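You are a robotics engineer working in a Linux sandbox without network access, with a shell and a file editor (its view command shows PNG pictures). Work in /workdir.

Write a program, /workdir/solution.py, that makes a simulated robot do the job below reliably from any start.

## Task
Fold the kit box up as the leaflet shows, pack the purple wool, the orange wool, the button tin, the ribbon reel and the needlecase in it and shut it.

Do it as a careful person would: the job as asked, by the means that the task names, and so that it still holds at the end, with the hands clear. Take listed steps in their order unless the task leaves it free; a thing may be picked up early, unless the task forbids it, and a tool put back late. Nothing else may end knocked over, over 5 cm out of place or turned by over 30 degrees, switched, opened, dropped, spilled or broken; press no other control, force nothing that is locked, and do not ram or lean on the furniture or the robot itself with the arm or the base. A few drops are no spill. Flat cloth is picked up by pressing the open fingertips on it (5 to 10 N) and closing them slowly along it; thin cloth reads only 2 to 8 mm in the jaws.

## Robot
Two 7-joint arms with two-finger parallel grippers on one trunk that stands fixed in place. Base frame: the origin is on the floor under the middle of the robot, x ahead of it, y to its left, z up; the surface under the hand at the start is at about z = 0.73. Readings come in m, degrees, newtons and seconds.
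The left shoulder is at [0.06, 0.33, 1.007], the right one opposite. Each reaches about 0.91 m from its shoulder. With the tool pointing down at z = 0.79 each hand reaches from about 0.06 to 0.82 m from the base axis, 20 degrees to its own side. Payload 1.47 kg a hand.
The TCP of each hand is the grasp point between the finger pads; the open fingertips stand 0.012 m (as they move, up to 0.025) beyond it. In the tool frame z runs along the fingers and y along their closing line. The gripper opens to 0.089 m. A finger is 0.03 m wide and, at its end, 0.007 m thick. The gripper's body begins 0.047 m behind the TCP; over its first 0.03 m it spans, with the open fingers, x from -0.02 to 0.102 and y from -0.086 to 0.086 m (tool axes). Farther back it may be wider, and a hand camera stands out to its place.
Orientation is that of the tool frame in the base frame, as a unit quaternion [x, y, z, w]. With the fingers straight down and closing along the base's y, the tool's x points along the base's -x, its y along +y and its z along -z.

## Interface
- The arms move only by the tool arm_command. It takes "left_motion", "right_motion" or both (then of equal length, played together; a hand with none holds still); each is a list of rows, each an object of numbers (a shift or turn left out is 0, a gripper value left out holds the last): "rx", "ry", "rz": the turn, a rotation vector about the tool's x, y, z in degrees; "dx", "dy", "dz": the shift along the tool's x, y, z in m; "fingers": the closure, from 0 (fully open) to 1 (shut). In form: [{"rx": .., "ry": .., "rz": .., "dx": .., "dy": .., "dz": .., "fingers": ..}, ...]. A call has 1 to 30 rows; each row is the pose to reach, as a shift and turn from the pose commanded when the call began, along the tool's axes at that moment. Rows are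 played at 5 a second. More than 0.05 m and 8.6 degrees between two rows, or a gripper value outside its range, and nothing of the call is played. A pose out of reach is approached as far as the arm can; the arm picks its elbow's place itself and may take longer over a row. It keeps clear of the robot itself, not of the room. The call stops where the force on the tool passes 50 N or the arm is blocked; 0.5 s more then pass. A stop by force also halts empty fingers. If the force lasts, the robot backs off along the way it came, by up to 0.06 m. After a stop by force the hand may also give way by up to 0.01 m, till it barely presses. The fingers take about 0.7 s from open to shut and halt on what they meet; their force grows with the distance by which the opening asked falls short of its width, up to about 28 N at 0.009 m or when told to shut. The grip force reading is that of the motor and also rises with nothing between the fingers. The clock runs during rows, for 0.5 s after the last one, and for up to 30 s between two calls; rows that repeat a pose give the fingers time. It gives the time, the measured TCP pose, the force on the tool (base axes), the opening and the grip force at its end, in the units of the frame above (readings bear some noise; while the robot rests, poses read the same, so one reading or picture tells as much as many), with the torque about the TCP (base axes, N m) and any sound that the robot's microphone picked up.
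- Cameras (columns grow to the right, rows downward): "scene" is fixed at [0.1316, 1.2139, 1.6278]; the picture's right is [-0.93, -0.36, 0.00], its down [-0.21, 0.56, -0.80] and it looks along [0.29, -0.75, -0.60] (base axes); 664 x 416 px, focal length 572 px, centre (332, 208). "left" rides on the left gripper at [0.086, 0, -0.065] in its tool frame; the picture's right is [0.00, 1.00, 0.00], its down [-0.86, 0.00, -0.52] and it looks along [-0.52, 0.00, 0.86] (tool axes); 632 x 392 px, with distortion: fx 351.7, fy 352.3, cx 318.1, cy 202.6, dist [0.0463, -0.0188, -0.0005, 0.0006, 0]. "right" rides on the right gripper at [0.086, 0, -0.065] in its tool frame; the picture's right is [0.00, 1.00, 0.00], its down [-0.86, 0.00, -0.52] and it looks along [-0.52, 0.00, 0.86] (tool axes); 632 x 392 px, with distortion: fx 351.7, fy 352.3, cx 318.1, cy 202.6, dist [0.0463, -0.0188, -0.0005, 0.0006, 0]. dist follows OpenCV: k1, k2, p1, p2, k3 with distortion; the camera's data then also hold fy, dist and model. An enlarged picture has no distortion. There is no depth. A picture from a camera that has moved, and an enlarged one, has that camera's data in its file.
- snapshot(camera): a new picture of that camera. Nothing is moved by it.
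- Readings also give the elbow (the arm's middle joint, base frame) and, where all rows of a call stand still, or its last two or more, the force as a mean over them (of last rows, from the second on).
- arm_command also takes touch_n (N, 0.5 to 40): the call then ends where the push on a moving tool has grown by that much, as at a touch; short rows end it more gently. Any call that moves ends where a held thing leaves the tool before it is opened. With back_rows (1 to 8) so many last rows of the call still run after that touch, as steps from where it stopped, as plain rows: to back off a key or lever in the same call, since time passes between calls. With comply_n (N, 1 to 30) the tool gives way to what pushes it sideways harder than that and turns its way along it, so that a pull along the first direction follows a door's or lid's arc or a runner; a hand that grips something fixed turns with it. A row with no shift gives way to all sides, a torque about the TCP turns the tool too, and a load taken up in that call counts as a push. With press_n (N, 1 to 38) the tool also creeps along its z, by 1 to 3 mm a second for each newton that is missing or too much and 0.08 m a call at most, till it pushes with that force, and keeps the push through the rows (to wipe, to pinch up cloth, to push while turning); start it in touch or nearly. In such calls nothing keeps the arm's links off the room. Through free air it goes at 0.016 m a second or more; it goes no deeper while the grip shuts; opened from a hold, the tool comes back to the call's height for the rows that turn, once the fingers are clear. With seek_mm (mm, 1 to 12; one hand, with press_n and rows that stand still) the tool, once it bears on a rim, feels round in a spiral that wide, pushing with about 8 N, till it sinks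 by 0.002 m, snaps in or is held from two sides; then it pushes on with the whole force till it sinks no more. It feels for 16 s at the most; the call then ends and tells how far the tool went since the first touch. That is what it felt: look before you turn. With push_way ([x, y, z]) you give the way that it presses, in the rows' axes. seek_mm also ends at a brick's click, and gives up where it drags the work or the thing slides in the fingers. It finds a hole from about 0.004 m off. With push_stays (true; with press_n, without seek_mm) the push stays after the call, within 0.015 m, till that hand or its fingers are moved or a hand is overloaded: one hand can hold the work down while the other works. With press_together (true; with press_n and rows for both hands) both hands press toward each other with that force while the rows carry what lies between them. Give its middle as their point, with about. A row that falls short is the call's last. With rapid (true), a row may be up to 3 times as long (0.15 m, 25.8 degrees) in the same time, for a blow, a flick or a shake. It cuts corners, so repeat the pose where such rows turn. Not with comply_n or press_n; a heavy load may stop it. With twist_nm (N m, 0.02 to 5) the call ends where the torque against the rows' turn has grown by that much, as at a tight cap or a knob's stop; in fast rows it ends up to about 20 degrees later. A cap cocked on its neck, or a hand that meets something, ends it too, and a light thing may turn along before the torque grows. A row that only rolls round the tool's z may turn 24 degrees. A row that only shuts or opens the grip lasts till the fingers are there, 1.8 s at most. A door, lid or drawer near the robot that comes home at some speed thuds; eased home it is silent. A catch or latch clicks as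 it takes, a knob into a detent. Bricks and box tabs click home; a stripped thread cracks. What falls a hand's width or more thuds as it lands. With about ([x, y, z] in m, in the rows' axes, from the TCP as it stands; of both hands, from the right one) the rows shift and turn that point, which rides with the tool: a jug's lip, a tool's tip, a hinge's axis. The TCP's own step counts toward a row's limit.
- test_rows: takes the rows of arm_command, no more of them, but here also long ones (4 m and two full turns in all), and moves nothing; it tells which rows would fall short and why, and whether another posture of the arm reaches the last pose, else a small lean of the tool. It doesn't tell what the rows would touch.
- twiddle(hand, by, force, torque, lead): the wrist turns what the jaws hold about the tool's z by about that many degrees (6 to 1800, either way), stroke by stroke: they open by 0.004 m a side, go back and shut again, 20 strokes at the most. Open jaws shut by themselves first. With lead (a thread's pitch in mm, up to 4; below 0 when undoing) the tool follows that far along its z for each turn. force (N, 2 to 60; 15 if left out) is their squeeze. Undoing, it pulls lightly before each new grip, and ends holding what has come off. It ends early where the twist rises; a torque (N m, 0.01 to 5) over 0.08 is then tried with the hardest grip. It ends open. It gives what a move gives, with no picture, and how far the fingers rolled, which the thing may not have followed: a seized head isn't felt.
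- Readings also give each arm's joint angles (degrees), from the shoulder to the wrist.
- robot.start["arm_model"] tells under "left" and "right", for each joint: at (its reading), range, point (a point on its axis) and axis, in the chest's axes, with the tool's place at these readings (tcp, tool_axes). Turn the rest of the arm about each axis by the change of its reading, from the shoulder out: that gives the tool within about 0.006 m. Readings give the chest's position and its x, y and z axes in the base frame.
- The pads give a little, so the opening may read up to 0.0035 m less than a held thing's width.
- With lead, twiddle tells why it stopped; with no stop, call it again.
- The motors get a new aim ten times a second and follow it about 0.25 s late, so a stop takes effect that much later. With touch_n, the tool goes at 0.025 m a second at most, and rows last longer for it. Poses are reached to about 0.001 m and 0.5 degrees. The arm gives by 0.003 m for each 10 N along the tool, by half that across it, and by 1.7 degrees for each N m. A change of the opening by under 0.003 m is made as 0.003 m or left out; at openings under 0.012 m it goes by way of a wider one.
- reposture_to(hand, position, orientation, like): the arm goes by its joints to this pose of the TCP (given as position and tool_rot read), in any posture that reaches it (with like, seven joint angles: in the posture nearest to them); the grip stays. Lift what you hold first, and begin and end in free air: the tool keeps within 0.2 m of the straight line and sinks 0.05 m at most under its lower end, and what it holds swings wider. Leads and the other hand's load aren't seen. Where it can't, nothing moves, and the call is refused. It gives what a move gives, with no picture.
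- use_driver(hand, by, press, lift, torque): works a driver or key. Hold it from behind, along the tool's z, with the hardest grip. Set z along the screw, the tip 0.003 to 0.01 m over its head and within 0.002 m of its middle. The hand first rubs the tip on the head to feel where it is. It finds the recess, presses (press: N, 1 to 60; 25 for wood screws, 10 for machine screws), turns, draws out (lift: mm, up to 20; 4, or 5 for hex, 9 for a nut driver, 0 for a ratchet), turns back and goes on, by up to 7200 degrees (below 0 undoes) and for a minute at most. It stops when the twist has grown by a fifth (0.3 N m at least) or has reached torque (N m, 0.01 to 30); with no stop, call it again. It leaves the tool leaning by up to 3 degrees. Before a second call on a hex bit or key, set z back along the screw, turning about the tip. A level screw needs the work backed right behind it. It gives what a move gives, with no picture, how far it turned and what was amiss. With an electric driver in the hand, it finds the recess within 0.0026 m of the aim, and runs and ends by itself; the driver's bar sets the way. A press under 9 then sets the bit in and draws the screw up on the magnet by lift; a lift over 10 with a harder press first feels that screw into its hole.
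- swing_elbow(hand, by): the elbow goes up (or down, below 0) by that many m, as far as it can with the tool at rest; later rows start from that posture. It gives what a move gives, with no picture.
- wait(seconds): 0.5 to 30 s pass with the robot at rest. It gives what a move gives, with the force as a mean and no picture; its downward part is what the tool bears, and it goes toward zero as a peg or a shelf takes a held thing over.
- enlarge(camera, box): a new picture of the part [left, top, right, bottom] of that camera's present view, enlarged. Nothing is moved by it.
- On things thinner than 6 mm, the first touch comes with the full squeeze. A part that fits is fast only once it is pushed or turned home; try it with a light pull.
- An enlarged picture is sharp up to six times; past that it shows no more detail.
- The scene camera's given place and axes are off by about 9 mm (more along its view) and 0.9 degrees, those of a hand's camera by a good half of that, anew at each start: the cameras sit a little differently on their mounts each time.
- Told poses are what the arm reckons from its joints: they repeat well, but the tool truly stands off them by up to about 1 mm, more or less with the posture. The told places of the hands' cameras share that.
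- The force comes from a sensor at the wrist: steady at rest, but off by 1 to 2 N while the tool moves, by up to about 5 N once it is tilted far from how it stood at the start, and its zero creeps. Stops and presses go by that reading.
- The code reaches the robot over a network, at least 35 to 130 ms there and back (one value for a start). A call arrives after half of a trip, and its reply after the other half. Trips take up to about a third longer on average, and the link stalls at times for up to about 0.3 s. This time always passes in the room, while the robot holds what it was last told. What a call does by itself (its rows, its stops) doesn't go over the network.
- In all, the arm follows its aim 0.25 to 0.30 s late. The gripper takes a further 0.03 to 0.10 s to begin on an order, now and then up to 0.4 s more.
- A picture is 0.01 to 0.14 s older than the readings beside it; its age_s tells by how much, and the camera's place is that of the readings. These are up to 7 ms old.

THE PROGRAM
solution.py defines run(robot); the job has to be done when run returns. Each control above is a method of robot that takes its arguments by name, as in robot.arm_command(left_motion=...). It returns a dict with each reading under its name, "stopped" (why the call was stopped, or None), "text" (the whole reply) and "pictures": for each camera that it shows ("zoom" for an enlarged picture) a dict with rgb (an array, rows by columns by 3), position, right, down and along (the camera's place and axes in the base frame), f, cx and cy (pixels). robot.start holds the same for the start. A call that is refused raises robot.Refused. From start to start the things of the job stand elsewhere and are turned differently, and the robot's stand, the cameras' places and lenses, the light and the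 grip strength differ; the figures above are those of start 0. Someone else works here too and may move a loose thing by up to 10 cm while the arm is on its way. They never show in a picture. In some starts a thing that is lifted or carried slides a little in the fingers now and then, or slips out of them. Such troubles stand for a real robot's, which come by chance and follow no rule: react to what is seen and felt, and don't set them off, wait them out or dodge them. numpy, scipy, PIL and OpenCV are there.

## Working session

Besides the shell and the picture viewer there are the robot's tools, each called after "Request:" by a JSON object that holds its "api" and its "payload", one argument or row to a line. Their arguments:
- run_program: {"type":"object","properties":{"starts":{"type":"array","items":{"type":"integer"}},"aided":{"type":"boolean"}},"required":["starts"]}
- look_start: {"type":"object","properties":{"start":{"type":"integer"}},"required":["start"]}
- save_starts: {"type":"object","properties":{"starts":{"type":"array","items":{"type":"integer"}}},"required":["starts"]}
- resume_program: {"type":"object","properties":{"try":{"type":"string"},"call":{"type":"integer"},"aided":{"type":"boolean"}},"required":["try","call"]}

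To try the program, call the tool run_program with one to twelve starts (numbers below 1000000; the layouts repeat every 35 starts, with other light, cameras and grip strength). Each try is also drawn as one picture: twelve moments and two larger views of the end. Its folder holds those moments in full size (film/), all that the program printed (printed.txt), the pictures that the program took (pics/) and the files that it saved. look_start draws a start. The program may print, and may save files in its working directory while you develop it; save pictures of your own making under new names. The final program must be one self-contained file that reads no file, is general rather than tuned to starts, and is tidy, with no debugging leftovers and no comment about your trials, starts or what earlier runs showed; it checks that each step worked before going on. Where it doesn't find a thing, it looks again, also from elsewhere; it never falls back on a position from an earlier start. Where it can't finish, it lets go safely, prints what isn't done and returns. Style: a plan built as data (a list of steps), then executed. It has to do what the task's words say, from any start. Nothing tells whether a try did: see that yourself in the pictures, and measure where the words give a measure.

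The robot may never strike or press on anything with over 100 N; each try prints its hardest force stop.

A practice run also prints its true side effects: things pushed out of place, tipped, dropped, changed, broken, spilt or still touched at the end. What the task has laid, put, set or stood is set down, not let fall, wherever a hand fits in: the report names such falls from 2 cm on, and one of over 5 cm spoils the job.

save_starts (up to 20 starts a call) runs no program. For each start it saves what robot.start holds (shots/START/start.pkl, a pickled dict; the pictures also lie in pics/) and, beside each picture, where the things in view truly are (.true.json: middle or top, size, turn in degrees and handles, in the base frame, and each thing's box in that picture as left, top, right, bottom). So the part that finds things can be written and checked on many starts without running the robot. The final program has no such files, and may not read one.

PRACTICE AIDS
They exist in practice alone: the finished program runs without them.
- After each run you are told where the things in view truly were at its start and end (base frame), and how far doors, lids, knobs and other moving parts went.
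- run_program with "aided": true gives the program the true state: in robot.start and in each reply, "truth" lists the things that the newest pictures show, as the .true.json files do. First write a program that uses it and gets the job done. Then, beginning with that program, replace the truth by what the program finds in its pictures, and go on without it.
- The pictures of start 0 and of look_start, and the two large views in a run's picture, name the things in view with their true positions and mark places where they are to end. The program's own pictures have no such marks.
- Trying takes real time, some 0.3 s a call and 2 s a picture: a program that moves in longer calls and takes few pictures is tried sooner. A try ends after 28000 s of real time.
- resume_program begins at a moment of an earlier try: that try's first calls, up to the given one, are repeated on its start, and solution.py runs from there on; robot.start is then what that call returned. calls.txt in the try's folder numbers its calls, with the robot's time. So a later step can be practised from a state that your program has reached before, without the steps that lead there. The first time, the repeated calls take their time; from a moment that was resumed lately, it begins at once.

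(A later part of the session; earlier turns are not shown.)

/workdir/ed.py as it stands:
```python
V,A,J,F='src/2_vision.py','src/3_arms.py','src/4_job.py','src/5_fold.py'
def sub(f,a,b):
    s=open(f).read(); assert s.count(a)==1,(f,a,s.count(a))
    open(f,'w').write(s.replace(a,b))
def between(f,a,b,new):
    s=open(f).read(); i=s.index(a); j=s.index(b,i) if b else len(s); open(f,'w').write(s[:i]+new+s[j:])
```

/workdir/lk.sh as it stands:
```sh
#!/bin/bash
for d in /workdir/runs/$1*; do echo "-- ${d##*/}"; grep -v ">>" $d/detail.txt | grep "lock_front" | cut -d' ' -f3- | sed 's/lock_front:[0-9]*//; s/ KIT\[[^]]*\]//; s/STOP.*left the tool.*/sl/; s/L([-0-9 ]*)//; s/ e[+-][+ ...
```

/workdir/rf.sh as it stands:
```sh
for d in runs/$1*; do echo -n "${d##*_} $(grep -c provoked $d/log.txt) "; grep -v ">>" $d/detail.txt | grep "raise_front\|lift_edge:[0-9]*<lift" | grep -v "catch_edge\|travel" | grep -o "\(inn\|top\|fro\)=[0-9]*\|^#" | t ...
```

```bash
cd /workdir; wc -l src/*; cat src/5_fold.py
```

```text
  141 src/1_model.py
  222 src/2_vision.py
  171 src/3_arms.py
  425 src/4_job.py
  357 src/5_fold.py
 1316 total


# ---------------------------------------------------------------- folding

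BACK_CREASE, FRONT_EDGE = (76.5, CARD / 2), (-79, 0)
SPRUNG = {'back': 52, 'lid': 50, 'flap': 45}


class Crease:
    """Poses in the plane square to a crease: so far out from it and so far up."""

    def __init__(self, box, name, width, camera, opening):
        self.box, self.width, self.camera, self.opening = box, width, camera, opening
        self.root, self.outward = (vec(*pair, 0) for pair in PANELS[name][1:3])

    def pad(self, out, up, opening=None, lean=0.0, side=1):
        """Puts the pad of the outer finger there, or with side -1 that of the inner one."""
        opening = opening or self.opening
        return pose(self.box, self.root + self.outward * out + UP * up, tool(self.camera, *self.outward[:2] * lean),
                    opening, self.outward * side, (0, opening / 2))

    def behind(self, angle, lean=0.0):
        """The outer pad on the back of the panel as it stands at that angle."""
        out = 0.75 * self.width
        return self.pad(out * cos(angle) + 1.5 * sin(angle), 1.5 + out * sin(angle) - 1.5 * cos(angle), lean=lean)


def catch_edge(arms, hand, crease, sink):
    """Slides a finger over the table till its pad presses on the edge of a flat panel.  Gives how far out and up
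    of their reckoned places the edge and the table were felt, or None if the finger has slipped over the edge."""
    def pad(out, up):
        return crease.pad(crease.width + out, up, lean=3)

    outward = crease.box.rot.apply(crease.outward)
    if not arms.go(hand, pad(7, -5), step=3, touch=2):
        raise Trouble('the table is not where it should be')
    table = arms.aim[hand].position[2] - pad(7, 0).position[2]
    # The arm gives upward when it pulls toward its shoulder, and downward when it pushes away from it.
    level = table - 2.0 - 0.9 * cos(bearing(outward) - bearing(pad(0, 0).position - SHOULDER[hand]))
    arms.go(hand, pad(6, table - sink), pad(-1, table - sink), pad(-1, table - sink), pad(-1.5, level), step=4)
    for _ in range(4):
        arms.press(hand, -outward, 11, 6)
        felt, force = (arms.measured(hand).position - pad(-3, level).position) @ outward, arms.force(hand)
        arms.aim[hand] = pad(felt - 5, level)
        if felt < -5:
            arms.go(hand, pad(felt, 7), pad(7, 7), step=10)
            return None
        if force @ outward > 8 and force[2] < 4:
            break
        level += 0.25 * max(force[2] - 2, 0)
        arms.go(hand, pad(felt - 5, level))
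    return felt, level


def lift_edge(job, hand, crease, way):
    """Lifts the edge of a panel by the friction of a finger's pad, along a way of (out, up, lean).  If the edge is
    not felt on the table it may stand up already, and the finger takes the same way under it."""
    job.arms.travel(hand, crease.pad(crease.width + 7, 7, lean=3))
    catches = (catch_edge(job.arms, hand, crease, sink) for sink in (0.5, 1.2, 2.0))
    felt, level = next(filter(None, catches), (0, 3))
    job.arms.go(hand, *(crease.pad(out + felt, up + level, lean=lean) for out, up, lean in way), step=10)


def arc(crease):
    """The way of a stiff panel's edge, closing in a little to keep the finger pressing on it."""
    closing = 1.5 + 1.5 * crease.outward[0]
    radii = {angle: crease.width - 5 - closing * min(angle / 20, 1) for angle in (2, 4.5, 8, 12, 16, *range(20, 66, 5))}
    return [(radius * cos(angle), radius * sin(angle), min(3 + angle, 10)) for angle, radius in radii.items()]


def bend_over(job, hand, crease, angle, lean=0.0, force=None):
    """Bends a lifted panel over so far that it springs back to where it belongs."""
    arms = job.arms
    arms.go(hand, *(crease.behind(a, lean) for a in np.linspace(90, angle, 9)), step=7, dwell=1)
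    if force:
        arms.press(hand, crease.box.rot.apply(DOWN - 0.3 * crease.outward), force, 26)
    arms.go(hand, *(crease.behind(a, lean) for a in np.linspace(angle, 80, 6)[1:]),
            crease.pad(20, 45, lean=lean), crease.pad(20, 85, lean=lean), dwell=1)
    arms.sync(hand)


def raise_side(job, side):
    crease = Crease(job.box, ('side', side), 48.5, 90, 80)
    lift_edge(job, 'left', crease, arc(crease))
    bend_over(job, 'left', crease, 160, force=31)
    job.folds.update({('side', side): 90, ('ear', side, 1): -37, ('ear', side, -1): -37})
    require(job, ('side', side), 75)


def turn_ear(job, side, end):
    """Sweeps an ear inward with the shut fingertips, well past square."""
    def tips(*places):
        return [pose(job.box, (side * u, end * (73.3 + beyond), height), tool(0, side * lean, 30 * end), 0,
                     (0, -end, 0), (0, 7)) for u, beyond, lean, height in places]

    arms, hand = job.arms, other(job.hold.hand)
    arms.travel(hand, *tips((165, 26, 8, 14)))
    arms.go(hand, *tips((135, 38, 8, 14), (100, 42, 8, 14), (77, 34, 8, 14)), step=14)
    arms.go(hand, *tips((58, 15, 2, 14), (53, -3, -3, 14), (53, -28, -8, 14), (62, -37, -8, 14)), step=12, dwell=16)
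    arms.go(hand, *tips((50, -25, -8, 14), (50, -3, -3, 14), (50, 22, 0, 14), (50, 22, 0, 85)), step=20)
    job.folds['ear', side, end] = 86
    require(job, ('ear', side, end), 20)


def raise_front(job):
    """Scoops the front wall up by its far edge and pushes it against the ears; it springs back half way."""
    crease = Crease(job.box, 'front', 102, 0, 80)
    lift_edge(job, 'right', crease, [
        (97, 1.5, 8), (97, 3, 14), (97, 4.5, 21), (96.7, 7, 29), (96.5, 10, 37), (95, 18, 45), (88, 31, 45),
        (77, 45, 45), (63, 58, 45), (47, 68, 40), (30, 75, 30)])
    job.arms.go('right', crease.pad(14, 76, 70, 20), crease.pad(-2, 72, 60, 15), step=8, dwell=4)
    job.arms.go('right', crease.pad(20, 80, 50, 15), crease.pad(50, 80, 50, 20), crease.pad(80, 95, 50, 20), step=12)
    job.folds.update(front=45, top=10, inner=9)
    job.arms.rise('right', 170)
    require(job, 'front', 30)


def lock_front(job):
    """Rolls the inner wall down with one finger while the other backs the front wall, and clicks its tabs home.
    The finger first presses close to the wall's top, so that the outer of the two creases there gives first."""
    arms, crease = job.arms, Crease(job.box, 'front', 102, 0, 45)

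    def tip(out, up, lean=45, opening=None):
        return crease.pad(out, up, opening, lean, -1)

    def astride(v, height, opening):
        return pose(job.box, (0, v, height), tool(0), opening)

    arms.travel('right', tip(85, 56), 170)
    arms.go('right', tip(42, 58), tip(15, 66), tip(-4, 66), step=12)
    for out, up in ((-9, 61), (-11, 56), (-12.5, 51)):
        arms.go('right', tip(out, up, 42), step=2, dwell=1)
    for out, up, lean in ((-17, 47, 32), (-23, 42, 24), (-25, 36, 16), (-22, 26.5, 8), (-16, 18, 3)):
        arms.go('right', tip(out, up, lean, (1.5 - out) / cos(lean)), step=4, turn=4, dwell=1)
    arms.go('right', astride(-64, 20, 30), astride(-63.5, 3, 31), step=4, dwell=2)
    for place in ((-65, 3, 22), (-67, 4, 0), (-70, 7, 0), (-73, 10, 0), (-72.5, 5, 12)):
        arms.go('right', astride(*place), step=3, dwell=3)
    arms.go('right', astride(-72.5, 12, 30), astride(-73, 65, 30), astride(-73, 62, 0), dwell=2)
    arms.go('right', astride(-73, 56, 0), step=3)
    arms.press('right', DOWN, 22, 12)
    arms.sync('right')
    arms.rise('right', 130)
    if arms.clicks < 2:
        raise Trouble('the tabs have not clicked home')
    job.folds.update({name: 90 for name in ('front', 'top', 'inner', ('side', 1), ('side', -1), ('ear', 1, -1),
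                                            ('ear', -1, -1))})


def tipped(box, start, pivot, angle):
    """A pose turned about a line along u through the pivot (v, z), so that what lies behind the pivot rises."""
    turn, centre = Rotation.from_rotvec(box.rot.apply((angle, 0, 0)), degrees=True), box.out((0, *pivot))
    return Pose(centre + turn.apply(start.position - centre), turn * start.rot, start.opening)


def raise_back(job):
    """The right hand tilts the tray so that the left one can take the lid by its end and stand the back wall up."""
    arms, box, level, begin = job.arms, job.box, job.arms.aim['right'], job.folds.get('back', 0)
    tilts = np.linspace(max(35 - begin, 0), 0, 8)

    def on_lid(angle, tilt=0, opening=0, v=250):
        flat = pose(box, (0, v, CARD / 2), tool(0, 0, 90), opening)
        return tipped(box, tipped(box, flat, BACK_CREASE, angle), FRONT_EDGE, tilt)

    arms.travel('left', on_lid(begin - 3, tilts[0], 70, 345), 230)
    arms.go('right', *(tipped(box, level, FRONT_EDGE, tilt) for tilt in tilts[::-1]), dwell=2)
    arms.go('left', on_lid(begin - 3, tilts[0], 70), dwell=1)
    arms.go('left', on_lid(begin - 3, tilts[0]), dwell=2)
    if not 1 < arms.opening('left') < 6:
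        arms.go('left', on_lid(begin, tilts[0], 70), on_lid(begin, tilts[0], 70, 345))
        arms.go('right', *(tipped(box, level, FRONT_EDGE, tilt) for tilt in tilts), dwell=1)
        raise Trouble('the lid is not in the grip')
    arms.move(left=[on_lid(35 - tilt, tilt) for tilt in tilts],
              right=[tipped(box, level, FRONT_EDGE, tilt) for tilt in tilts], dwell=1)
    arms.go('left', *map(on_lid, range(40, 96, 5)), dwell=2)
    arms.go('left', *map(on_lid, range(90, 34, -5)), *[on_lid(35, 0, 70)] * 3, on_lid(35, 0, 70, 345), dwell=1)
    job.folds['back'] = 35
    require(job, 'back', 15)


def lay_lid_back(job):
    """Presses the sprung lid down on the table, where its wings and flap can be creased."""
    def on_lid(angle):
        return pose(job.box, (0, 76.5 + 150 * cos(angle) - CARD * sin(angle), CARD + 150 * sin(angle)),
                    tool(90, 0, 25), 0, DOWN, (15, 6))

    job.arms.travel('left', on_lid(50), 200)
    job.arms.go('left', *map(on_lid, range(45, -1, -5)), dwell=20)
    job.arms.go('left', *map(on_lid, range(5, 41, 5)))
    job.folds['back'] = 10
    require(job, 'back', -10, 25)


def fold_wing(job, side):
    crease = Crease(job.box, ('wing', side), 41, 90, 80)
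    lift_edge(job, 'left', crease, arc(crease))
    bend_over(job, 'left', crease, 184)
    job.folds['wing', side] = 90
    require(job, ('wing', side), 78)


def fold_flap(job):
    crease = Crease(job.box, 'flap', 40.3, 0, 80)
    lift_edge(job, 'left', crease, arc(crease))
    bend_over(job, 'left', Crease(job.box, 'flap', 40.3, 0, 30), 118, lean=15)
    job.folds['flap'] = 54
    require(job, 'flap', 30)


def stand_lid_up(job):
    """Takes the lid by a wing and stands it up again; it springs back half way."""
    def on_wing(angle, opening, back=0):
        rot = tool(-90, 0, 50 - angle)
        point = vec(92, 76.5 + 125 * cos(angle) - 20 * sin(angle), 1.5 + 125 * sin(angle) + 20 * cos(angle))
        return pose(job.box, point - rot.apply(UP * back), rot, opening)

    arms = job.arms
    arms.travel('left', on_wing(0, 36, 150))
    arms.go('left', on_wing(0, 36))
    arms.go('left', on_wing(0, 0), dwell=1)
    if not 1 < arms.opening('left') < 6:
        raise Trouble('the wing is not in the grip')
    arms.go('left', *(on_wing(angle, 0) for angle in (*range(6, 91, 6), 94)), dwell=14)
    arms.go('left', *(on_wing(angle, 0) for angle in range(86, 49, -6)), dwell=1)
    arms.go('left', on_wing(50, 30), on_wing(50, 30), on_wing(50, 30, 120), dwell=1)
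    job.folds['back'] = 39
    require(job, 'back', 22)


def shut(job):
    """The left hand pushes the lid over and holds it while the right one tucks its flap in behind the front wall."""
    arms = job.arms
    look_at_box(job)
    box = job.box

    def behind_lid(back, lid, out, lean, opening=0):
        angle = back + lid
        point = (0, 76.5 + 49.1 * cos(back) + out * cos(angle) + 1.5 * sin(angle),
                 1.5 + 49.1 * sin(back) + out * sin(angle) - 1.5 * cos(angle))
        touching = 7 if angle + lean < 180 else 0 if opening else -7
        return pose(box, point, tool(0, 0, lean), opening, (0, -1, 0), (0, opening / 2 + touching))

    def astride(ajar, opening=80, back=0):
        lean = ajar + np.degrees(np.arcsin((11.7 * cos(ajar) - 2 * sin(ajar)) / opening))
        return pose(box, (0, 78.5 + back, 40.4 - min(back / 3, 10)), tool(0, 0, lean), opening, (0, 1, 0), (0, opening / 2))

    def in_front(v, height, lean):
        return pose(box, (0, v, height), tool(-90, 0, -lean), 0, (0, 1, 0), (15, 7))

    def on_flap(ajar, flap, deeper, lean):
        angle = flap - ajar
        return in_front(76.5 - 143.1 * cos(ajar) - 26 * cos(angle) - 1.5 * sin(angle) + deeper,
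                        50.6 + 143.1 * sin(ajar) - 26 * sin(angle) + 1.5 * cos(angle), lean)

    if job.folds.get('lid', 0) > 20:
        way = [astride(37, 86, back) for back in (170, 110, 80, 50, 25, 0)]
    else:
        way = [pose(box, (0, v, height), tool(0, 0, 50)) for v, height in ((320, 70), (300, 45))]
        way += [behind_lid(back, 0, 120, 50) for back in range(20, 91, 10)]
        way += [behind_lid(90, *at) for at in ((10, 100, 50), (22, 85, 48), (35, 80, 45), (48, 80, 36))]
    arms.travel('left', way[0], 230)
    pin(job, 'right', pose(box, (0, -77.5, 52), tool(-90, 0, -20), 0, (0, 1, 0), (9, 0)), 18)
    arms.go('left', *way[1:], step=20, dwell=1)
    if not way[-1].opening:
        arms.go('left', *(behind_lid(90, *at) for at in ((48, 80, 32, 30), (52, 80, 30, 60), (58, 80, 27, 86))),
                dwell=1)
    arms.go('left', astride(30, 86), astride(30), step=6, turn=3, dwell=1)
    job.folds.update(SPRUNG)
    unpin(job, 'right')
    arms.go('right', raised(arms.aim['right'], 3), in_front(-112, 62, 20), in_front(-112, 125, 12), on_flap(30, 35, 0, 8))
    arms.move(left=[astride(24)], right=[on_flap(24, 45, 0, 8)], step=6, dwell=1)
    arms.go('right', *(on_flap(24, *at) for at in ((60, 0, 8), (75, 1, 6), (90, 3, 4), (105, 5, 2), (114, 7, 1))),
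            step=3, dwell=1)
    arms.move(left=[astride(ajar) for ajar in (20, 16, 12)],
              right=[on_flap(ajar, 90 + ajar, 7, 1) for ajar in (20, 16, 12)], step=2, dwell=1)
    arms.go('right', in_front(-80, 60, 1), in_front(-110, 90, 10), step=8)
    arms.go('left', astride(6), astride(-1), step=4, turn=1.5, dwell=10)
    arms.go('left', astride(4), astride(10, 88), step=4, turn=2, dwell=1)
    arms.rise('left', 130)
    arms.travel('left', PARKED['left'])
    if not is_shut(job):
        job.folds.update(SPRUNG)
        raise Trouble('the lid has not stayed shut')


def is_shut(job):
    """Whether the lid lies level in a new picture, with the table showing behind the box as it does in front."""
    job.folds.update(back=90, lid=90, flap=90)
    with suppress(Trouble):
        shot = look_at_box(job)
        behind, in_front = (warmth_at(shot, job.box.out((0, v, 0))) for v in (165, -125))
        return behind < in_front + 0.11 and likeliest_fold(shot, job.box, job.folds, 'lid') >= 80
    return False


# ---------------------------------------------------------------- the plan

Step = namedtuple('Step', 'what hold action arguments', defaults=[()])
SIDES = (('right', 1), ('left', -1))
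PLAN = [
    Step('find the flat box', None, find_blank),
    Step('measure the blank where it lies', None, calibrate, [FIRST_VIEWS]),
    Step('make room for folding', None, make_room),
    Step('lay the blank square', None, square_blank),
    Step('measure the blank at the work place', None, calibrate, [FULL_VIEWS]),
    *(Step(f'raise the {name} side', BASE_BY_RIGHT, raise_side, [side]) for name, side in SIDES),
    *(Step(f'turn in the {name} front ear', BASE_BY_LEFT, turn_ear, [side, -1]) for name, side in SIDES),
    Step('raise the front wall', BASE_BY_LEFT, raise_front),
    Step('roll the front wall over and lock it', BASE_BY_LEFT, lock_front),
    *(Step(f'turn in the {name} back ear', FRONT_WALL, turn_ear, [side, 1]) for name, side in SIDES),
    Step('raise the back wall', FRONT_WALL, raise_back),
    Step('lay the lid back', FRONT_WALL, lay_lid_back),
    *(Step(f'fold the {name} wing', LID, fold_wing, [side]) for name, side in SIDES),
    Step('fold the flap', LID, fold_flap),
    Step('stand the lid up again', TRAY, stand_lid_up),
    *(Step(f'pack the {name}', None, pack, [name]) for name in THINGS),
    Step('see that all is packed', None, check_contents),
    Step('shut the lid', None, shut),
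]
ATTEMPTS = 5


def let_go(job):
    """Sets down what is carried and brings both hands up clear of the box, the steadying one last."""
    arms = job.arms
    if job.carried:
        with suppress(Trouble):
            put_back(job)
        job.carried = None
    for hand in HANDS if job.hold and job.hold.hand == 'right' else HANDS[::-1]:
        with suppress(Trouble):
            if job.hold and hand == job.hold.hand:
                take_hold(job, None)
            arms.sync(hand)
            arms.fingers(hand, min(max(arms.aim[hand].opening, arms.opening(hand) + 10), WIDEST))
            arms.rise(hand, 200)


def carry_out(job, step):
    for _ in range(ATTEMPTS):
        try:
            take_hold(job, step.hold)
            step.action(job, *step.arguments)
            return True
        except Trouble as trouble:
            print(f'{step.what}: {trouble}')
            let_go(job)
    return False


def run(robot):
    job = Job(robot)
    for number, step in enumerate(PLAN):
        if not carry_out(job, step):
            print('Not done:', '; '.join(step.what for step in PLAN[number:]))
            return
    job.arms.travel('right', PARKED['right'])
    print('The box is folded, packed and shut.')
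```

```bash
cd /workdir; grep -n "def raise_front" -A 62 runs/075_start10/solution.py; ./rf.sh 075; ./rf.sh 073; ./rf.sh 070
```

```text
start10 0 fold front 42.0 true 45.4 
start12 0 fold front 45.0 true 45.4 
start14 0 fold front 45.0 true 46.4 
start16 0 fold front 42.0 true 45.3 
start17 0 fold front 45.0 true 46.4 
start3 0 fold front 45.0 true 46.2 
start6 0 fold front 42.0 true 45.3 
start8 0 fold front 45.0 true 45.8 
start10 0 fold front 42.0 true 44.9 
start11 0 fold front 42.0 true 45.5 
start13 0 fold front 45.0 true 46.1 
start15 0 fold front 42.0 true 45.1 
start16 0 fold front -12.0 true -0.0 fold front -15.0 true -0.0 fold front -15.0 true -0.0 fold front 45.0 true 45.9 
start18 0 fold front 45.0 true 45.9 
start19 0 fold front 45.0 true 46.2 
start20 0 fold front 45.0 true 46.4 
start0 0 fold front 45.0 true 46.4 
start1 0 fold front 42.0 true 46.0 
start2 0 fold front 45.0 true 45.5 
start23 0 fold front 45.0 true 46.3 
start4 0 fold front 39.0 true 42.4 
start5 0 fold front 45.0 true 45.4 
start7 0 fold front 45.0 true 45.3 
start9 0 fold front 42.0 true 45.5 
```

```bash
cd /workdir; ./lk.sh 079
```

```text
-- 079_start10
 R(1 -2 1) w46.4 t71 i8 f63| R(1 -1 3) w46.4 t76 f68| R(1 -1 3) w46.4 t84| R(1 -0 3) w46.4 t91 i10| R(-2 -9 0) w33.5 i20 f72| R(-3 -9 9) w32.8 t89 f78| R(-9 -15 20) w34.1| R(-8 -8 26) w42.4 f79| R(-5 1 25) w50.8| R(1 -3 10) w44.9 f89 i13| R(1 -2 7) w41.2 t84| R(1 -1 7) w40.8| R(3 0 2) w40.4 f84 t89| R(1 -0 3) w33.5| R(-1 -1 9) w33.5 f88| R(-2 -1 1) w32.4 i8 t58 f83 sl| R(-0 -1 1) w30.4 t63 f78| R(0 -0 2) w0.0 i11 t76 f66| R(1 0 3) w0.0 t86 f64|P R(-6 -4 18) w0.0 i16 t94|rise:515< w0.0 i8 t53 f49| R(1 -1 0) w45.2 t58 f74| R(1 -0 1) w45.2 t69 f76| R(-0 -0 3) w45.6 t77 i10| R(1 -0 3) w45.6 t85| R(-3 -5 1) w27.9 t88 i22 f79| R(-2 -2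 4) w28.9 t95 i14 f88| R(-3 -3 7) w27.6 t98 i19 f90| R(-2 -2 10) w25.6 i35| R(-4 -3 15) w18.9 i58| R(-0 0 4) w31.2 i54| R(-1 -2 3) w26.4 i62 f89| R(0 -2 2) w22.7 i79 t85| R(2 -1 -3) w16.4 i98 t73| R(3 -1 -6) w9.6 i109 t71| R(-1 -2 1) w13.3 i100 t79| w0.0| w0.0|P R(-9 -4 18) w0.0 t92 i87 f91 heard: click, click|rise:515< w0.0|
-- 079_start24
 R(1 -3 1) w45.9 t20 f90| R(-2 -4 5) w46.5 t30 i10| R(-2 -5 8) w46.8 t40 i13| R(-2 -4 9) w46.8 t56| R(-3 -4 9) w22.7 t73| R(-4 -6 14) w29.7 t81 i16| R(-4 -6 14) w30.8 t92| R(-6 -8 20) w28.3 t99 i29| R(1 -3 10) w19.6 i58| R(-0 -2 5) w31.1 i55| R(0 -4 3) w26.9 i63 f89 t96| R(0 -4 3) w19.6 i88 t80| R(1 -4 -1) w9.2 i109 t71| R(5 1 -5) w9.5| R(0 -1 1) w12.9 i101 t78| w0.0| w0.0|P R(-6 -4 19) w0.0 t90 i89 f91 heard: click, click|rise:515< w0.0|
-- 079_start26
 R(2 -2 1) w46.0 t10 i39 f86| R(1 -2 4) w46.4 i41 f90| R(0 -3 8) w46.8 t16 i51| R(-1 -2 9) w47.2 t21 i60| R(-0 -4 8) w22.4 t38 i68| R(1 -3 6) w28.0 t48 i66| R(0 -3 7) w28.4 t57 i69| R(2 -1 0) w23.6 t64 i81 sl| R(-1 -6 10) w24.0| R(-1 -7 11) w17.6 i98| R(0 -3 5) w31.6 i92 t58| R(-1 -6 4) w24.4 i104 t56| R(-3 -13 6) w9.2 i121 t59| R(2 -6 -1) w9.2| R(4 0 -7) w9.2| R(-1 -3 2) w12.8 t54| w0.0 i74 t35 f53| w0.0 i80 t37|P R(-6 -3 18) w0.0 i84 f55|rise:515< w0.0 i69 t34 f52| R(1 -1 -2) w45.6 f54| R(0 -1 -1) w45.6 i73| R(0 -1 -1) w45.6 t37 i78 f55| R(1 -1 -1) w45.6 t39 i82| R(-2 -9 0) w39.6 i104 t17 f64 bac=2| R(-3 -13 5) w39.6 t15 f67| R(-6 -14 14) w39.6 i110 t8 f72 bac=0| R(-10 -15 28) w40.0 i112 t5 f76| R(-11 -7 35) w45.2 f78| R(-0 -5 12) w39.2 f89 i93 t27| R(0 -6 11) w37.6 i97| R(2 -4 9) w37.2 i99| R(5 -2 3) w36.8 f84 i105| R(6 1 -2) w36.4| R(1 -2 6) w36.8| w33.6 i72 f52| R(1 -0 1) w33.6 i80 f50|P R(-6 -5 18) w33.6 i90 t34 f48|rise:515< w34.0 i69 t26| R(1 -1 -1) w45.6 i71 f57| w46.0 t28 i77|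 w46.0 t31 i82| w46.0 t33 i87 f59| R(-3 -12 1) w37.2 t12 i109 f63| R(0 -1 0) w28.4 t31 i93 f82 sl| R(2 -4 3) w26.8 f84| R(0 -3 3) w28.0 t38 i96| R(1 -2 0) w23.2 t43 i106 f88 sl| R(-0 -3 4) w23.6| R(-0 -2 5) w17.6 t46 i117| R(0 -0 2) w30.8 i109 t41| R(-1 -3 2) w24.4 i119 t39| R(-2 -7 3) w12.0 i125 f91 t50| R(1 -3 -3) w9.2 i122 t57| R(4 3 -8) w9.2| R(-1 0 2) w12.8 t52| w0.0 i78 t30 f53| R(0 0 1) w0.0 i85 t32|P R(-7 -5 19) w0.0 i90 t34|rise:515< w0.0 i72 t28 f51| R(-0 -2 -1) w45.6 f54| w45.6 i79 t30| w45.6 t31 i82 f56| w45.6 t33 i87| R(-4 -13 2) w39.2 i110 t11 f62| R(-4 -13 8) w38.8 i115 t5 f67| R(-5 -12 13) w38.8 f73| R(-7 -10 22) w38.8 f78| R(-10 -9 33) w39.2 f80| R(-13 -10 45) w37.2 t12 f91| R(-11 -6 42) w37.2 i109 t18| R(-8 -1 37) w36.8 t21| R(-2 7 27) w36.0| R(2 12 17) w32.0 i120 t18| R(-0 6 16) w14.0 i124 t49 sl| R(2 4 -0) w13.6| w0.0 i80 t26 f54| R(0 0 1) w0.0 i88 t28 f53|P R(-7 -6 19) w0.0 i93 t30|rise:515< w0.0 i73 t24| w46.0 i75 f56| w46.0 t26 i81 f57| w46.0 t28 i85| w46.0 t30 i91| R(-3 -12 2) w37.2 t8 i113 f62| R(-3 -14 9) w36.8 i117 t2 f67| R(-5 -11 14) w36.8 f73| R(-7 -7 22) w36.4 f79| R(-8 -4 30) w36.4 f82| R(-10 -7 35) w34.8 i108 t31 f91| R(-2 -2 6) w24.0 i118 f89 t41 sl| w22.8 i124 t36| R(-1 -3 1) w13.2 i126 f91 t48| R(0 -2 -6) w9.6 i123 t57| R(1 3 -9) w9.2| R(-2 2 2) w13.2 t50| w0.0 i80 t27 f53| w0.0 i87 t30 f51|P R(-8 -5 19) w0.0 i91 t32|rise:515< w0.0 i74 t26|
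-- 079_start29
 R(1 -2 1) w45.5 t7 i24 f90| R(-0 -4 6) w46.0 t14 i35| R(-2 -5 11) w46.7 t18 i41| R(-1 -5 10) w46.7 t40| R(0 -2 7) w23.2 t65 i37| R(-0 -1 6) w27.5 t72| R(-0 -1 6) w28.5 t82 i39| R(0 -1 7) w25.3 t97 i43| R(-2 -3 12) w20.0 i58| R(0 1 3) w31.5 i56 f89| R(-1 -2 4) w26.5 i63| R(-3 -6 6) w9.2 i109 f90 t71| R(-0 -4 1) w9.2| R(2 2 -6) w9.2| w12.0 i103 t76| w0.0| w0.0|P R(-7 -7 19) w0.0 t89 i90 heard: click, click|rise:515< w0.0|
-- 079_start31
 R(0 -3 0) w46.1 t7 i23 f90| R(-2 -4 5) w46.8 t12 i32| R(-3 -5 10) w47.5 t17 i39| R(-3 -5 9) w47.3 t38| R(-1 -4 7) w23.3 t59| R(-0 -4 7) w28.1 t68| R(-1 -4 8) w28.3 t77| R(-0 -3 7) w25.2 t97 i41| R(1 0 -0) w21.1 i61 sl| R(1 -2 3) w21.1| R(1 -1 4) w31.7 i55| R(-1 -4 3) w26.9 i62| R(-2 -8 4) w9.6 i109 t71| R(0 -6 -1) w9.1| R(3 0 -6) w9.1| R(-1 -2 1) w12.7 i103 t76| w0.0| w0.0|P R(-7 -4 18) w0.0 t94 i85 heard: click, click|rise:515< w0.0|
-- 079_start32

-- 079_start33
 R(-1 -2 1) w45.6 t8 i25 f90| R(-3 -3 5) w46.5 t13 i34| R(-5 -5 10) w47.1 t18 i41| R(-5 -4 10) w46.8 t38 i42| R(-2 -3 7) w22.8 t59 i39| R(-1 -1 7) w27.6 t69 i40| R(-2 -3 8) w27.9 t78 i42| w25.2 t96 sl| R(-0 -1 6) w25.2| R(-2 -2 11) w20.1 t98 i58| R(1 1 3) w31.2 i55| R(-2 -1 4) w26.4 i63 f89 t96| R(-3 -4 4) w15.3 i101 t72| R(-1 -5 -2) w9.3 i109| R(2 -0 -7) w9.3| R(-2 -3 1) w13.2 t70| w0.0| w0.0|P R(-7 -4 19) w0.0 f90|rise:515< w0.0| R(-1 1 0) w45.6 i108| R(-1 1 -0) w45.6| R(-1 1 0) w45.6| R(-1 1 0) w45.6| w22.5| w27.3| w27.3| w24.3| w18.3| w30.3| w22.5| R(-2 -4 0) w9.3 i109| R(3 2 -6) w9.3| R(3 8 -9) w9.6| w12.0 i103 t76 STOP row 2 (left hand): the force on the tool passed its limit at 50 | R(-1 1 0) w45.3| R(-1 1 0) w45.3| R(-1 1 0) w45.3| R(-1 1 0) w45.3| R(-1 1 0) w22.5 t80 i99| w27.3| w27.3| w24.0| w17.7| w30.0| w21.9| R(-2 -3 1) w9.6 heard: click, click| R(3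 2 -6) w9.3| R(3 8 -9) w9.3| R(-0 3 1) w13.2| w0.0| w0.0|P R(-7 -4 19) w0.0 t83 i96|rise:515< w0.0|
-- 079_start34
 w45.6 t19 f90| R(-2 -2 5) w46.4 t31 i10| R(-3 -3 9) w46.8 t39 i12| R(-3 -2 10) w47.2 t54| R(-1 -1 7) w22.4 t82| R(-0 -0 6) w28.0 t92| R(-1 -0 8) w28.4 t98 i18| R(2 1 1) w24.8 i38 sl| R(-1 -2 10) w24.0 i40| R(1 0 10) w20.0 i58| R(-1 2 3) w31.2 i56| R(-3 0 4) w26.4 i63 f89 t96| R(-5 -6 6) w9.2 i109 t72| R(-1 -4 -0) w9.2| R(2 2 -7) w9.2| w12.8 i102 t77| w0.0| w0.0|P R(-7 -4 19) w0.0 t89 i90 f91 heard: click, click|rise:515< w0.0|
```

```bash
cd /workdir; grep -n "^def " runs/075_start10/solution.py | sed -n 75,140p | tr '\n' ' '; echo; awk '/^def lift_front|^def crease_front|^def lock_front|^def raise_front/,/^def tipped/' runs/075_start10/solution.py; grep -n "front" runs/075_start10/solution.py | grep Step
```

```text
1121:def raise_back(job): 1146:def lay_lid_back(job): 1159:def fold_wing(job, side): 1167:def fold_flap(job): 1175:def stand_lid_up(job): 1195:def shut(job): 1251:def is_shut(job): 1288:def let_go(job): 1304:def carry_out(job, step): 1316:def run(robot): 1330:def print(*a): 1335:def _short(k): return k[:3] if isinstance(k, str) else k[0][0] + ''.join('+' if x > 0 else '-' for x in k[1:]) 1336:def _tf(name): 1339:def _tfolds(src='truth'): return {_NM[n[8:]]: t['now'] for n, t in D[src].items() if n[8:] in _NM} 1340:def _err(F, name='kit box', span=360): 1343:def _note(r): 1348:def _logged(self, control, **kw): 1384:def fit(shots, frame, folds, *a, **k): 1390:def likeliest_fold(shot, frame, folds, name, *a): 1395:def find_thing(shot, name, middle, half, *a): 1400:def recognise(job, shot): 1409:def carry_out(job, step): 1420:def Job(robot): 1431:def run(robot): 
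def crease_front(job):
    """Raises the front wall and creases its upper half over the ears."""
    crease = Crease(job.box, 'front', 102, 0, 80)

    def behind(angle, opening=30):
        return crease.pad(2 * cos(angle) - 38 * sin(angle) - 2, 52 + 38 * cos(angle) + 2 * sin(angle), opening, 12)

    lift_edge(job, 'right', crease, [
        (97, 1.5, 8), (97, 3, 14), (97, 4.5, 21), (96.7, 7, 29), (96.5, 10, 37), (95, 18, 45), (90, 28, 45),
        (80, 36, 45), (68, 44, 45), (55, 53, 45), (42, 63, 40), (30, 73, 30)])
    job.arms.go('right', crease.pad(16, 84, 50, 15), behind(0, 35), step=8, dwell=1)
    job.arms.go('right', *map(behind, (15, 30, 45, 60, 75)), dwell=3)
    job.arms.go('right', *map(behind, (60, 45, 30, 15)), crease.pad(20, 92, 30, 12), crease.pad(60, 105, 30, 20), step=12)
    job.folds.update(front=48, top=29, inner=2)
    job.arms.rise('right', 170)
    require(job, 'front', 30)


def lock_front(job):
    """Rolls the inner wall down with one finger while the other backs the front wall, and clicks its tabs home."""
    arms, crease = job.arms, Crease(job.box, 'front', 102, 0, 50)

    def rolled(angle, lean, radius, opening=None):
        out, up = 3 * cos(angle) - radius * sin(angle) - 4, 52 + radius * cos(angle) + 3 * sin(angle)
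        return crease.pad(out, up, opening or (1.5 - out) / cos(lean), lean, -1)

    def astride(v, height, opening):
        return pose(job.box, (0, v, height), tool(0), opening)

    arms.travel('right', crease.pad(72, 52, 45, 45, -1), 170)
    arms.go('right', crease.pad(42, 58, 45, 45, -1), crease.pad(15, 66, 45, 45, -1), rolled(20, 45, 14, 45), step=12)
    arms.go('right', rolled(45, 45, 15, 42), rolled(70, 42, 16, 40), step=4, dwell=1)
    for angle, lean, radius in ((90, 36, 17), (110, 28, 18), (130, 18, 23), (150, 8, 31), (165, 3, 36)):
        arms.go('right', rolled(angle, lean, radius), step=4, turn=4, dwell=1)
    arms.go('right', astride(-64, 20, 30), astride(-63.5, 3, 31), step=4, dwell=2)
    for place in ((-65, 3, 22), (-67, 4, 0), (-70, 7, 0), (-73, 10, 0), (-72.5, 5, 12)):
        arms.go('right', astride(*place), step=3, dwell=3)
    arms.go('right', astride(-72.5, 12, 30), astride(-73, 65, 30), astride(-73, 62, 0), dwell=2)
    arms.go('right', astride(-73, 56, 0), step=3)
    arms.press('right', DOWN, 22, 12)
    arms.sync('right')
    arms.rise('right', 130)
    if arms.clicks < 2:
        raise Trouble('the tabs have not clicked home')
    job.folds.update({name: 90 for name in ('front', 'top', 'inner', ('side', 1), ('side', -1), ('ear', 1, -1),
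                                            ('ear', -1, -1))})


def tipped(box, start, pivot, angle):
1272:    *(Step(f'turn in the {name} front ear', BASE_BY_LEFT, turn_ear, [side, -1]) for name, side in SIDES),
1273:    Step('raise the front wall', BASE_BY_LEFT, crease_front),
1274:    Step('roll the front wall over and lock it', BASE_BY_LEFT, lock_front),
```

```bash
cd /workdir; for r in 075 073 070; do for d in runs/${r}_*; do echo -n "${d##*/} "; grep -v ">>" $d/detail.txt | grep "crease_front\|lift_front" | grep -v "catch_edge\|travel" | grep -o "\(inn\|top\|fro\)=[0-9]*\|^#" | tr '\n' ' ' | sed 's/# /|/g; s/||*/|/g'; echo; done; done
```

```text
075_start10 |inn=29 top=35 fro=41 |inn=22 top=26 fro=71 |inn=33 top=43 fro=90 |inn=15 top=19 fro=45 |
075_start12 |inn=19 top=41 fro=42 |inn=15 top=33 fro=70 |inn=22 top=50 fro=90 |inn=9 top=23 fro=45 |
075_start14 |inn=26 top=28 fro=46 |inn=19 top=21 fro=76 |inn=31 top=46 fro=91 |inn=14 top=21 fro=46 |
075_start16 |inn=25 top=38 fro=43 |inn=19 top=29 fro=70 |inn=29 top=46 fro=90 |inn=12 top=21 fro=45 |
075_start17 |inn=23 top=27 fro=49 |inn=18 top=20 fro=76 |inn=29 top=46 fro=91 |inn=12 top=21 fro=46 |
075_start3 |inn=23 top=31 fro=47 |inn=17 top=23 fro=74 |inn=28 top=48 fro=90 |inn=12 top=22 fro=46 |
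075_start6 |inn=31 top=34 fro=41 |inn=23 top=25 fro=70 |inn=35 top=39 fro=90 |inn=16 top=17 fro=45 |
075_start8 |inn=28 top=34 fro=43 |inn=21 top=25 fro=72 |inn=32 top=44 fro=90 |inn=14 top=20 fro=46 |
073_start10 |inn=46 top=26 fro=36 |inn=34 top=19 fro=68 |inn=49 top=27 fro=90 |inn=24 top=12 fro=45 |
073_start11 |inn=29 top=35 fro=42 |inn=22 top=26 fro=71 |inn=34 top=43 fro=90 |inn=15 top=19 fro=46 |
073_start13 |inn=18 top=37 fro=43 |inn=13 top=28 fro=72 |inn=21 top=53 fro=90 |inn=8 top=25 fro=46 |
073_start15 |inn=19 top=42 fro=42 |inn=14 top=32 fro=69 |inn=22 top=49 fro=90 |inn=9 top=22 fro=45 |
073_start16 |inn=22 top=31 fro=47 |inn=18 top=24 fro=74 |inn=29 top=47 fro=91 |inn=12 top=21 fro=46 |
073_start18 |inn=24 top=35 fro=44 |inn=18 top=26 fro=73 |inn=28 top=48 fro=91 |inn=12 top=22 fro=46 |
073_start19 |inn=25 top=27 fro=48 |inn=19 top=21 fro=74 |inn=30 top=46 fro=91 |inn=13 top=21 fro=46 |
073_start20 |inn=25 top=27 fro=48 |inn=19 top=21 fro=76 |inn=31 top=46 fro=91 |inn=13 top=21 fro=46 |
070_start0 |inn=19 top=17 fro=55 |inn=17 top=15 fro=77 |inn=31 top=41 fro=91 |inn=13 top=18 fro=46 |
070_start1 |inn=26 top=30 fro=44 |inn=19 top=22 fro=72 |inn=30 top=41 fro=91 |inn=13 top=18 fro=46 |
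070_start2 |inn=22 top=38 fro=42 |inn=17 top=30 fro=68 |inn=25 top=48 fro=90 |inn=10 top=22 fro=46 |
070_start23 |inn=22 top=25 fro=49 |inn=18 top=19 fro=74 |inn=28 top=44 fro=91 |inn=12 top=20 fro=46 |
070_start4 |inn=28 top=42 fro=36 |inn=22 top=33 fro=65 |inn=30 top=50 fro=86 |inn=14 top=23 fro=42 |
070_start5 |inn=26 top=34 fro=42 |inn=20 top=26 fro=70 |inn=30 top=43 fro=90 |inn=13 top=19 fro=45 |
070_start7 |inn=23 top=38 fro=41 |inn=18 top=30 fro=69 |inn=27 top=45 fro=90 |inn=11 top=21 fro=45 |
070_start9 |inn=31 top=31 fro=43 |inn=22 top=22 fro=71 |inn=35 top=39 fro=90 |inn=16 top=17 fro=46 |
```

```bash
cd /workdir; cat > e.py <<'EOF'
from ed import *
sub(F, """(96.5, 10, 37), (95, 18, 45), (88, 31, 45),
        (77, 45, 45), (63, 58, 45), (47, 68, 40), (30, 75, 30)])""", """(96.5, 10, 37), (95, 18, 45), (90, 28, 45),
        (80, 36, 45), (68, 44, 45), (55, 53, 45), (42, 63, 40), (30, 73, 30)])""")
sub(F, "job.folds.update(front=45, top=10, inner=9)", "job.folds.update(front=42, top=14, inner=12)")
EOF
python3 e.py; python3 build.py "until=back ear"; tail -5 solution.py; cat build.py
```

```text
    except SystemExit: pass
    except Exception: print(traceback.format_exc()[-900:])
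    print('end', ' '.join(f'{_short(k)}={v:.0f}' for k, v in _tfolds().items()))
TRUE_BOX=False; TRUE_FOLDS=False; UNTIL='back ear'
STATE=None
"""build.py final | build.py [truebox] [truefolds] [until=..] [from=RUN:step]"""
import sys,glob,pickle,base64,py_compile
src=''.join(open(f).read() for f in sorted(glob.glob('/workdir/src/[1-9]*.py')))
A=sys.argv[1:]; kv=dict(a.split('=',1) for a in A if '=' in a)
if 'final' not in A:
    state=None
    if 'from' in kv:
        run,what,*alias=kv['from'].split(':'); d=glob.glob(f'/workdir/runs/{run}*'); assert len(d)==1,d
        s=[s for s in pickle.load(open(d[0]+'/states.pkl','rb')) if what in s['what']][0]
        if alias: s['what']=alias[0]
        state=base64.b64encode(pickle.dumps(s)).decode(); print('resume',d[0].split('/')[-1],'call',s['n'],s['what'])
    src+=open('/workdir/dev.py').read().replace('__file__','_logged.__code__.co_filename')+f"TRUE_BOX={'truebox' in A}; TRUE_FOLDS={'truefolds' in A}; UNTIL={kv.get('until')!r}\nSTATE={state!r}\n"
if 'exp' in kv: src+=open('/workdir/'+kv['exp']).read()
open('/workdir/solution.py','w').write(src); py_compile.compile('/workdir/solution.py',doraise=True)
```

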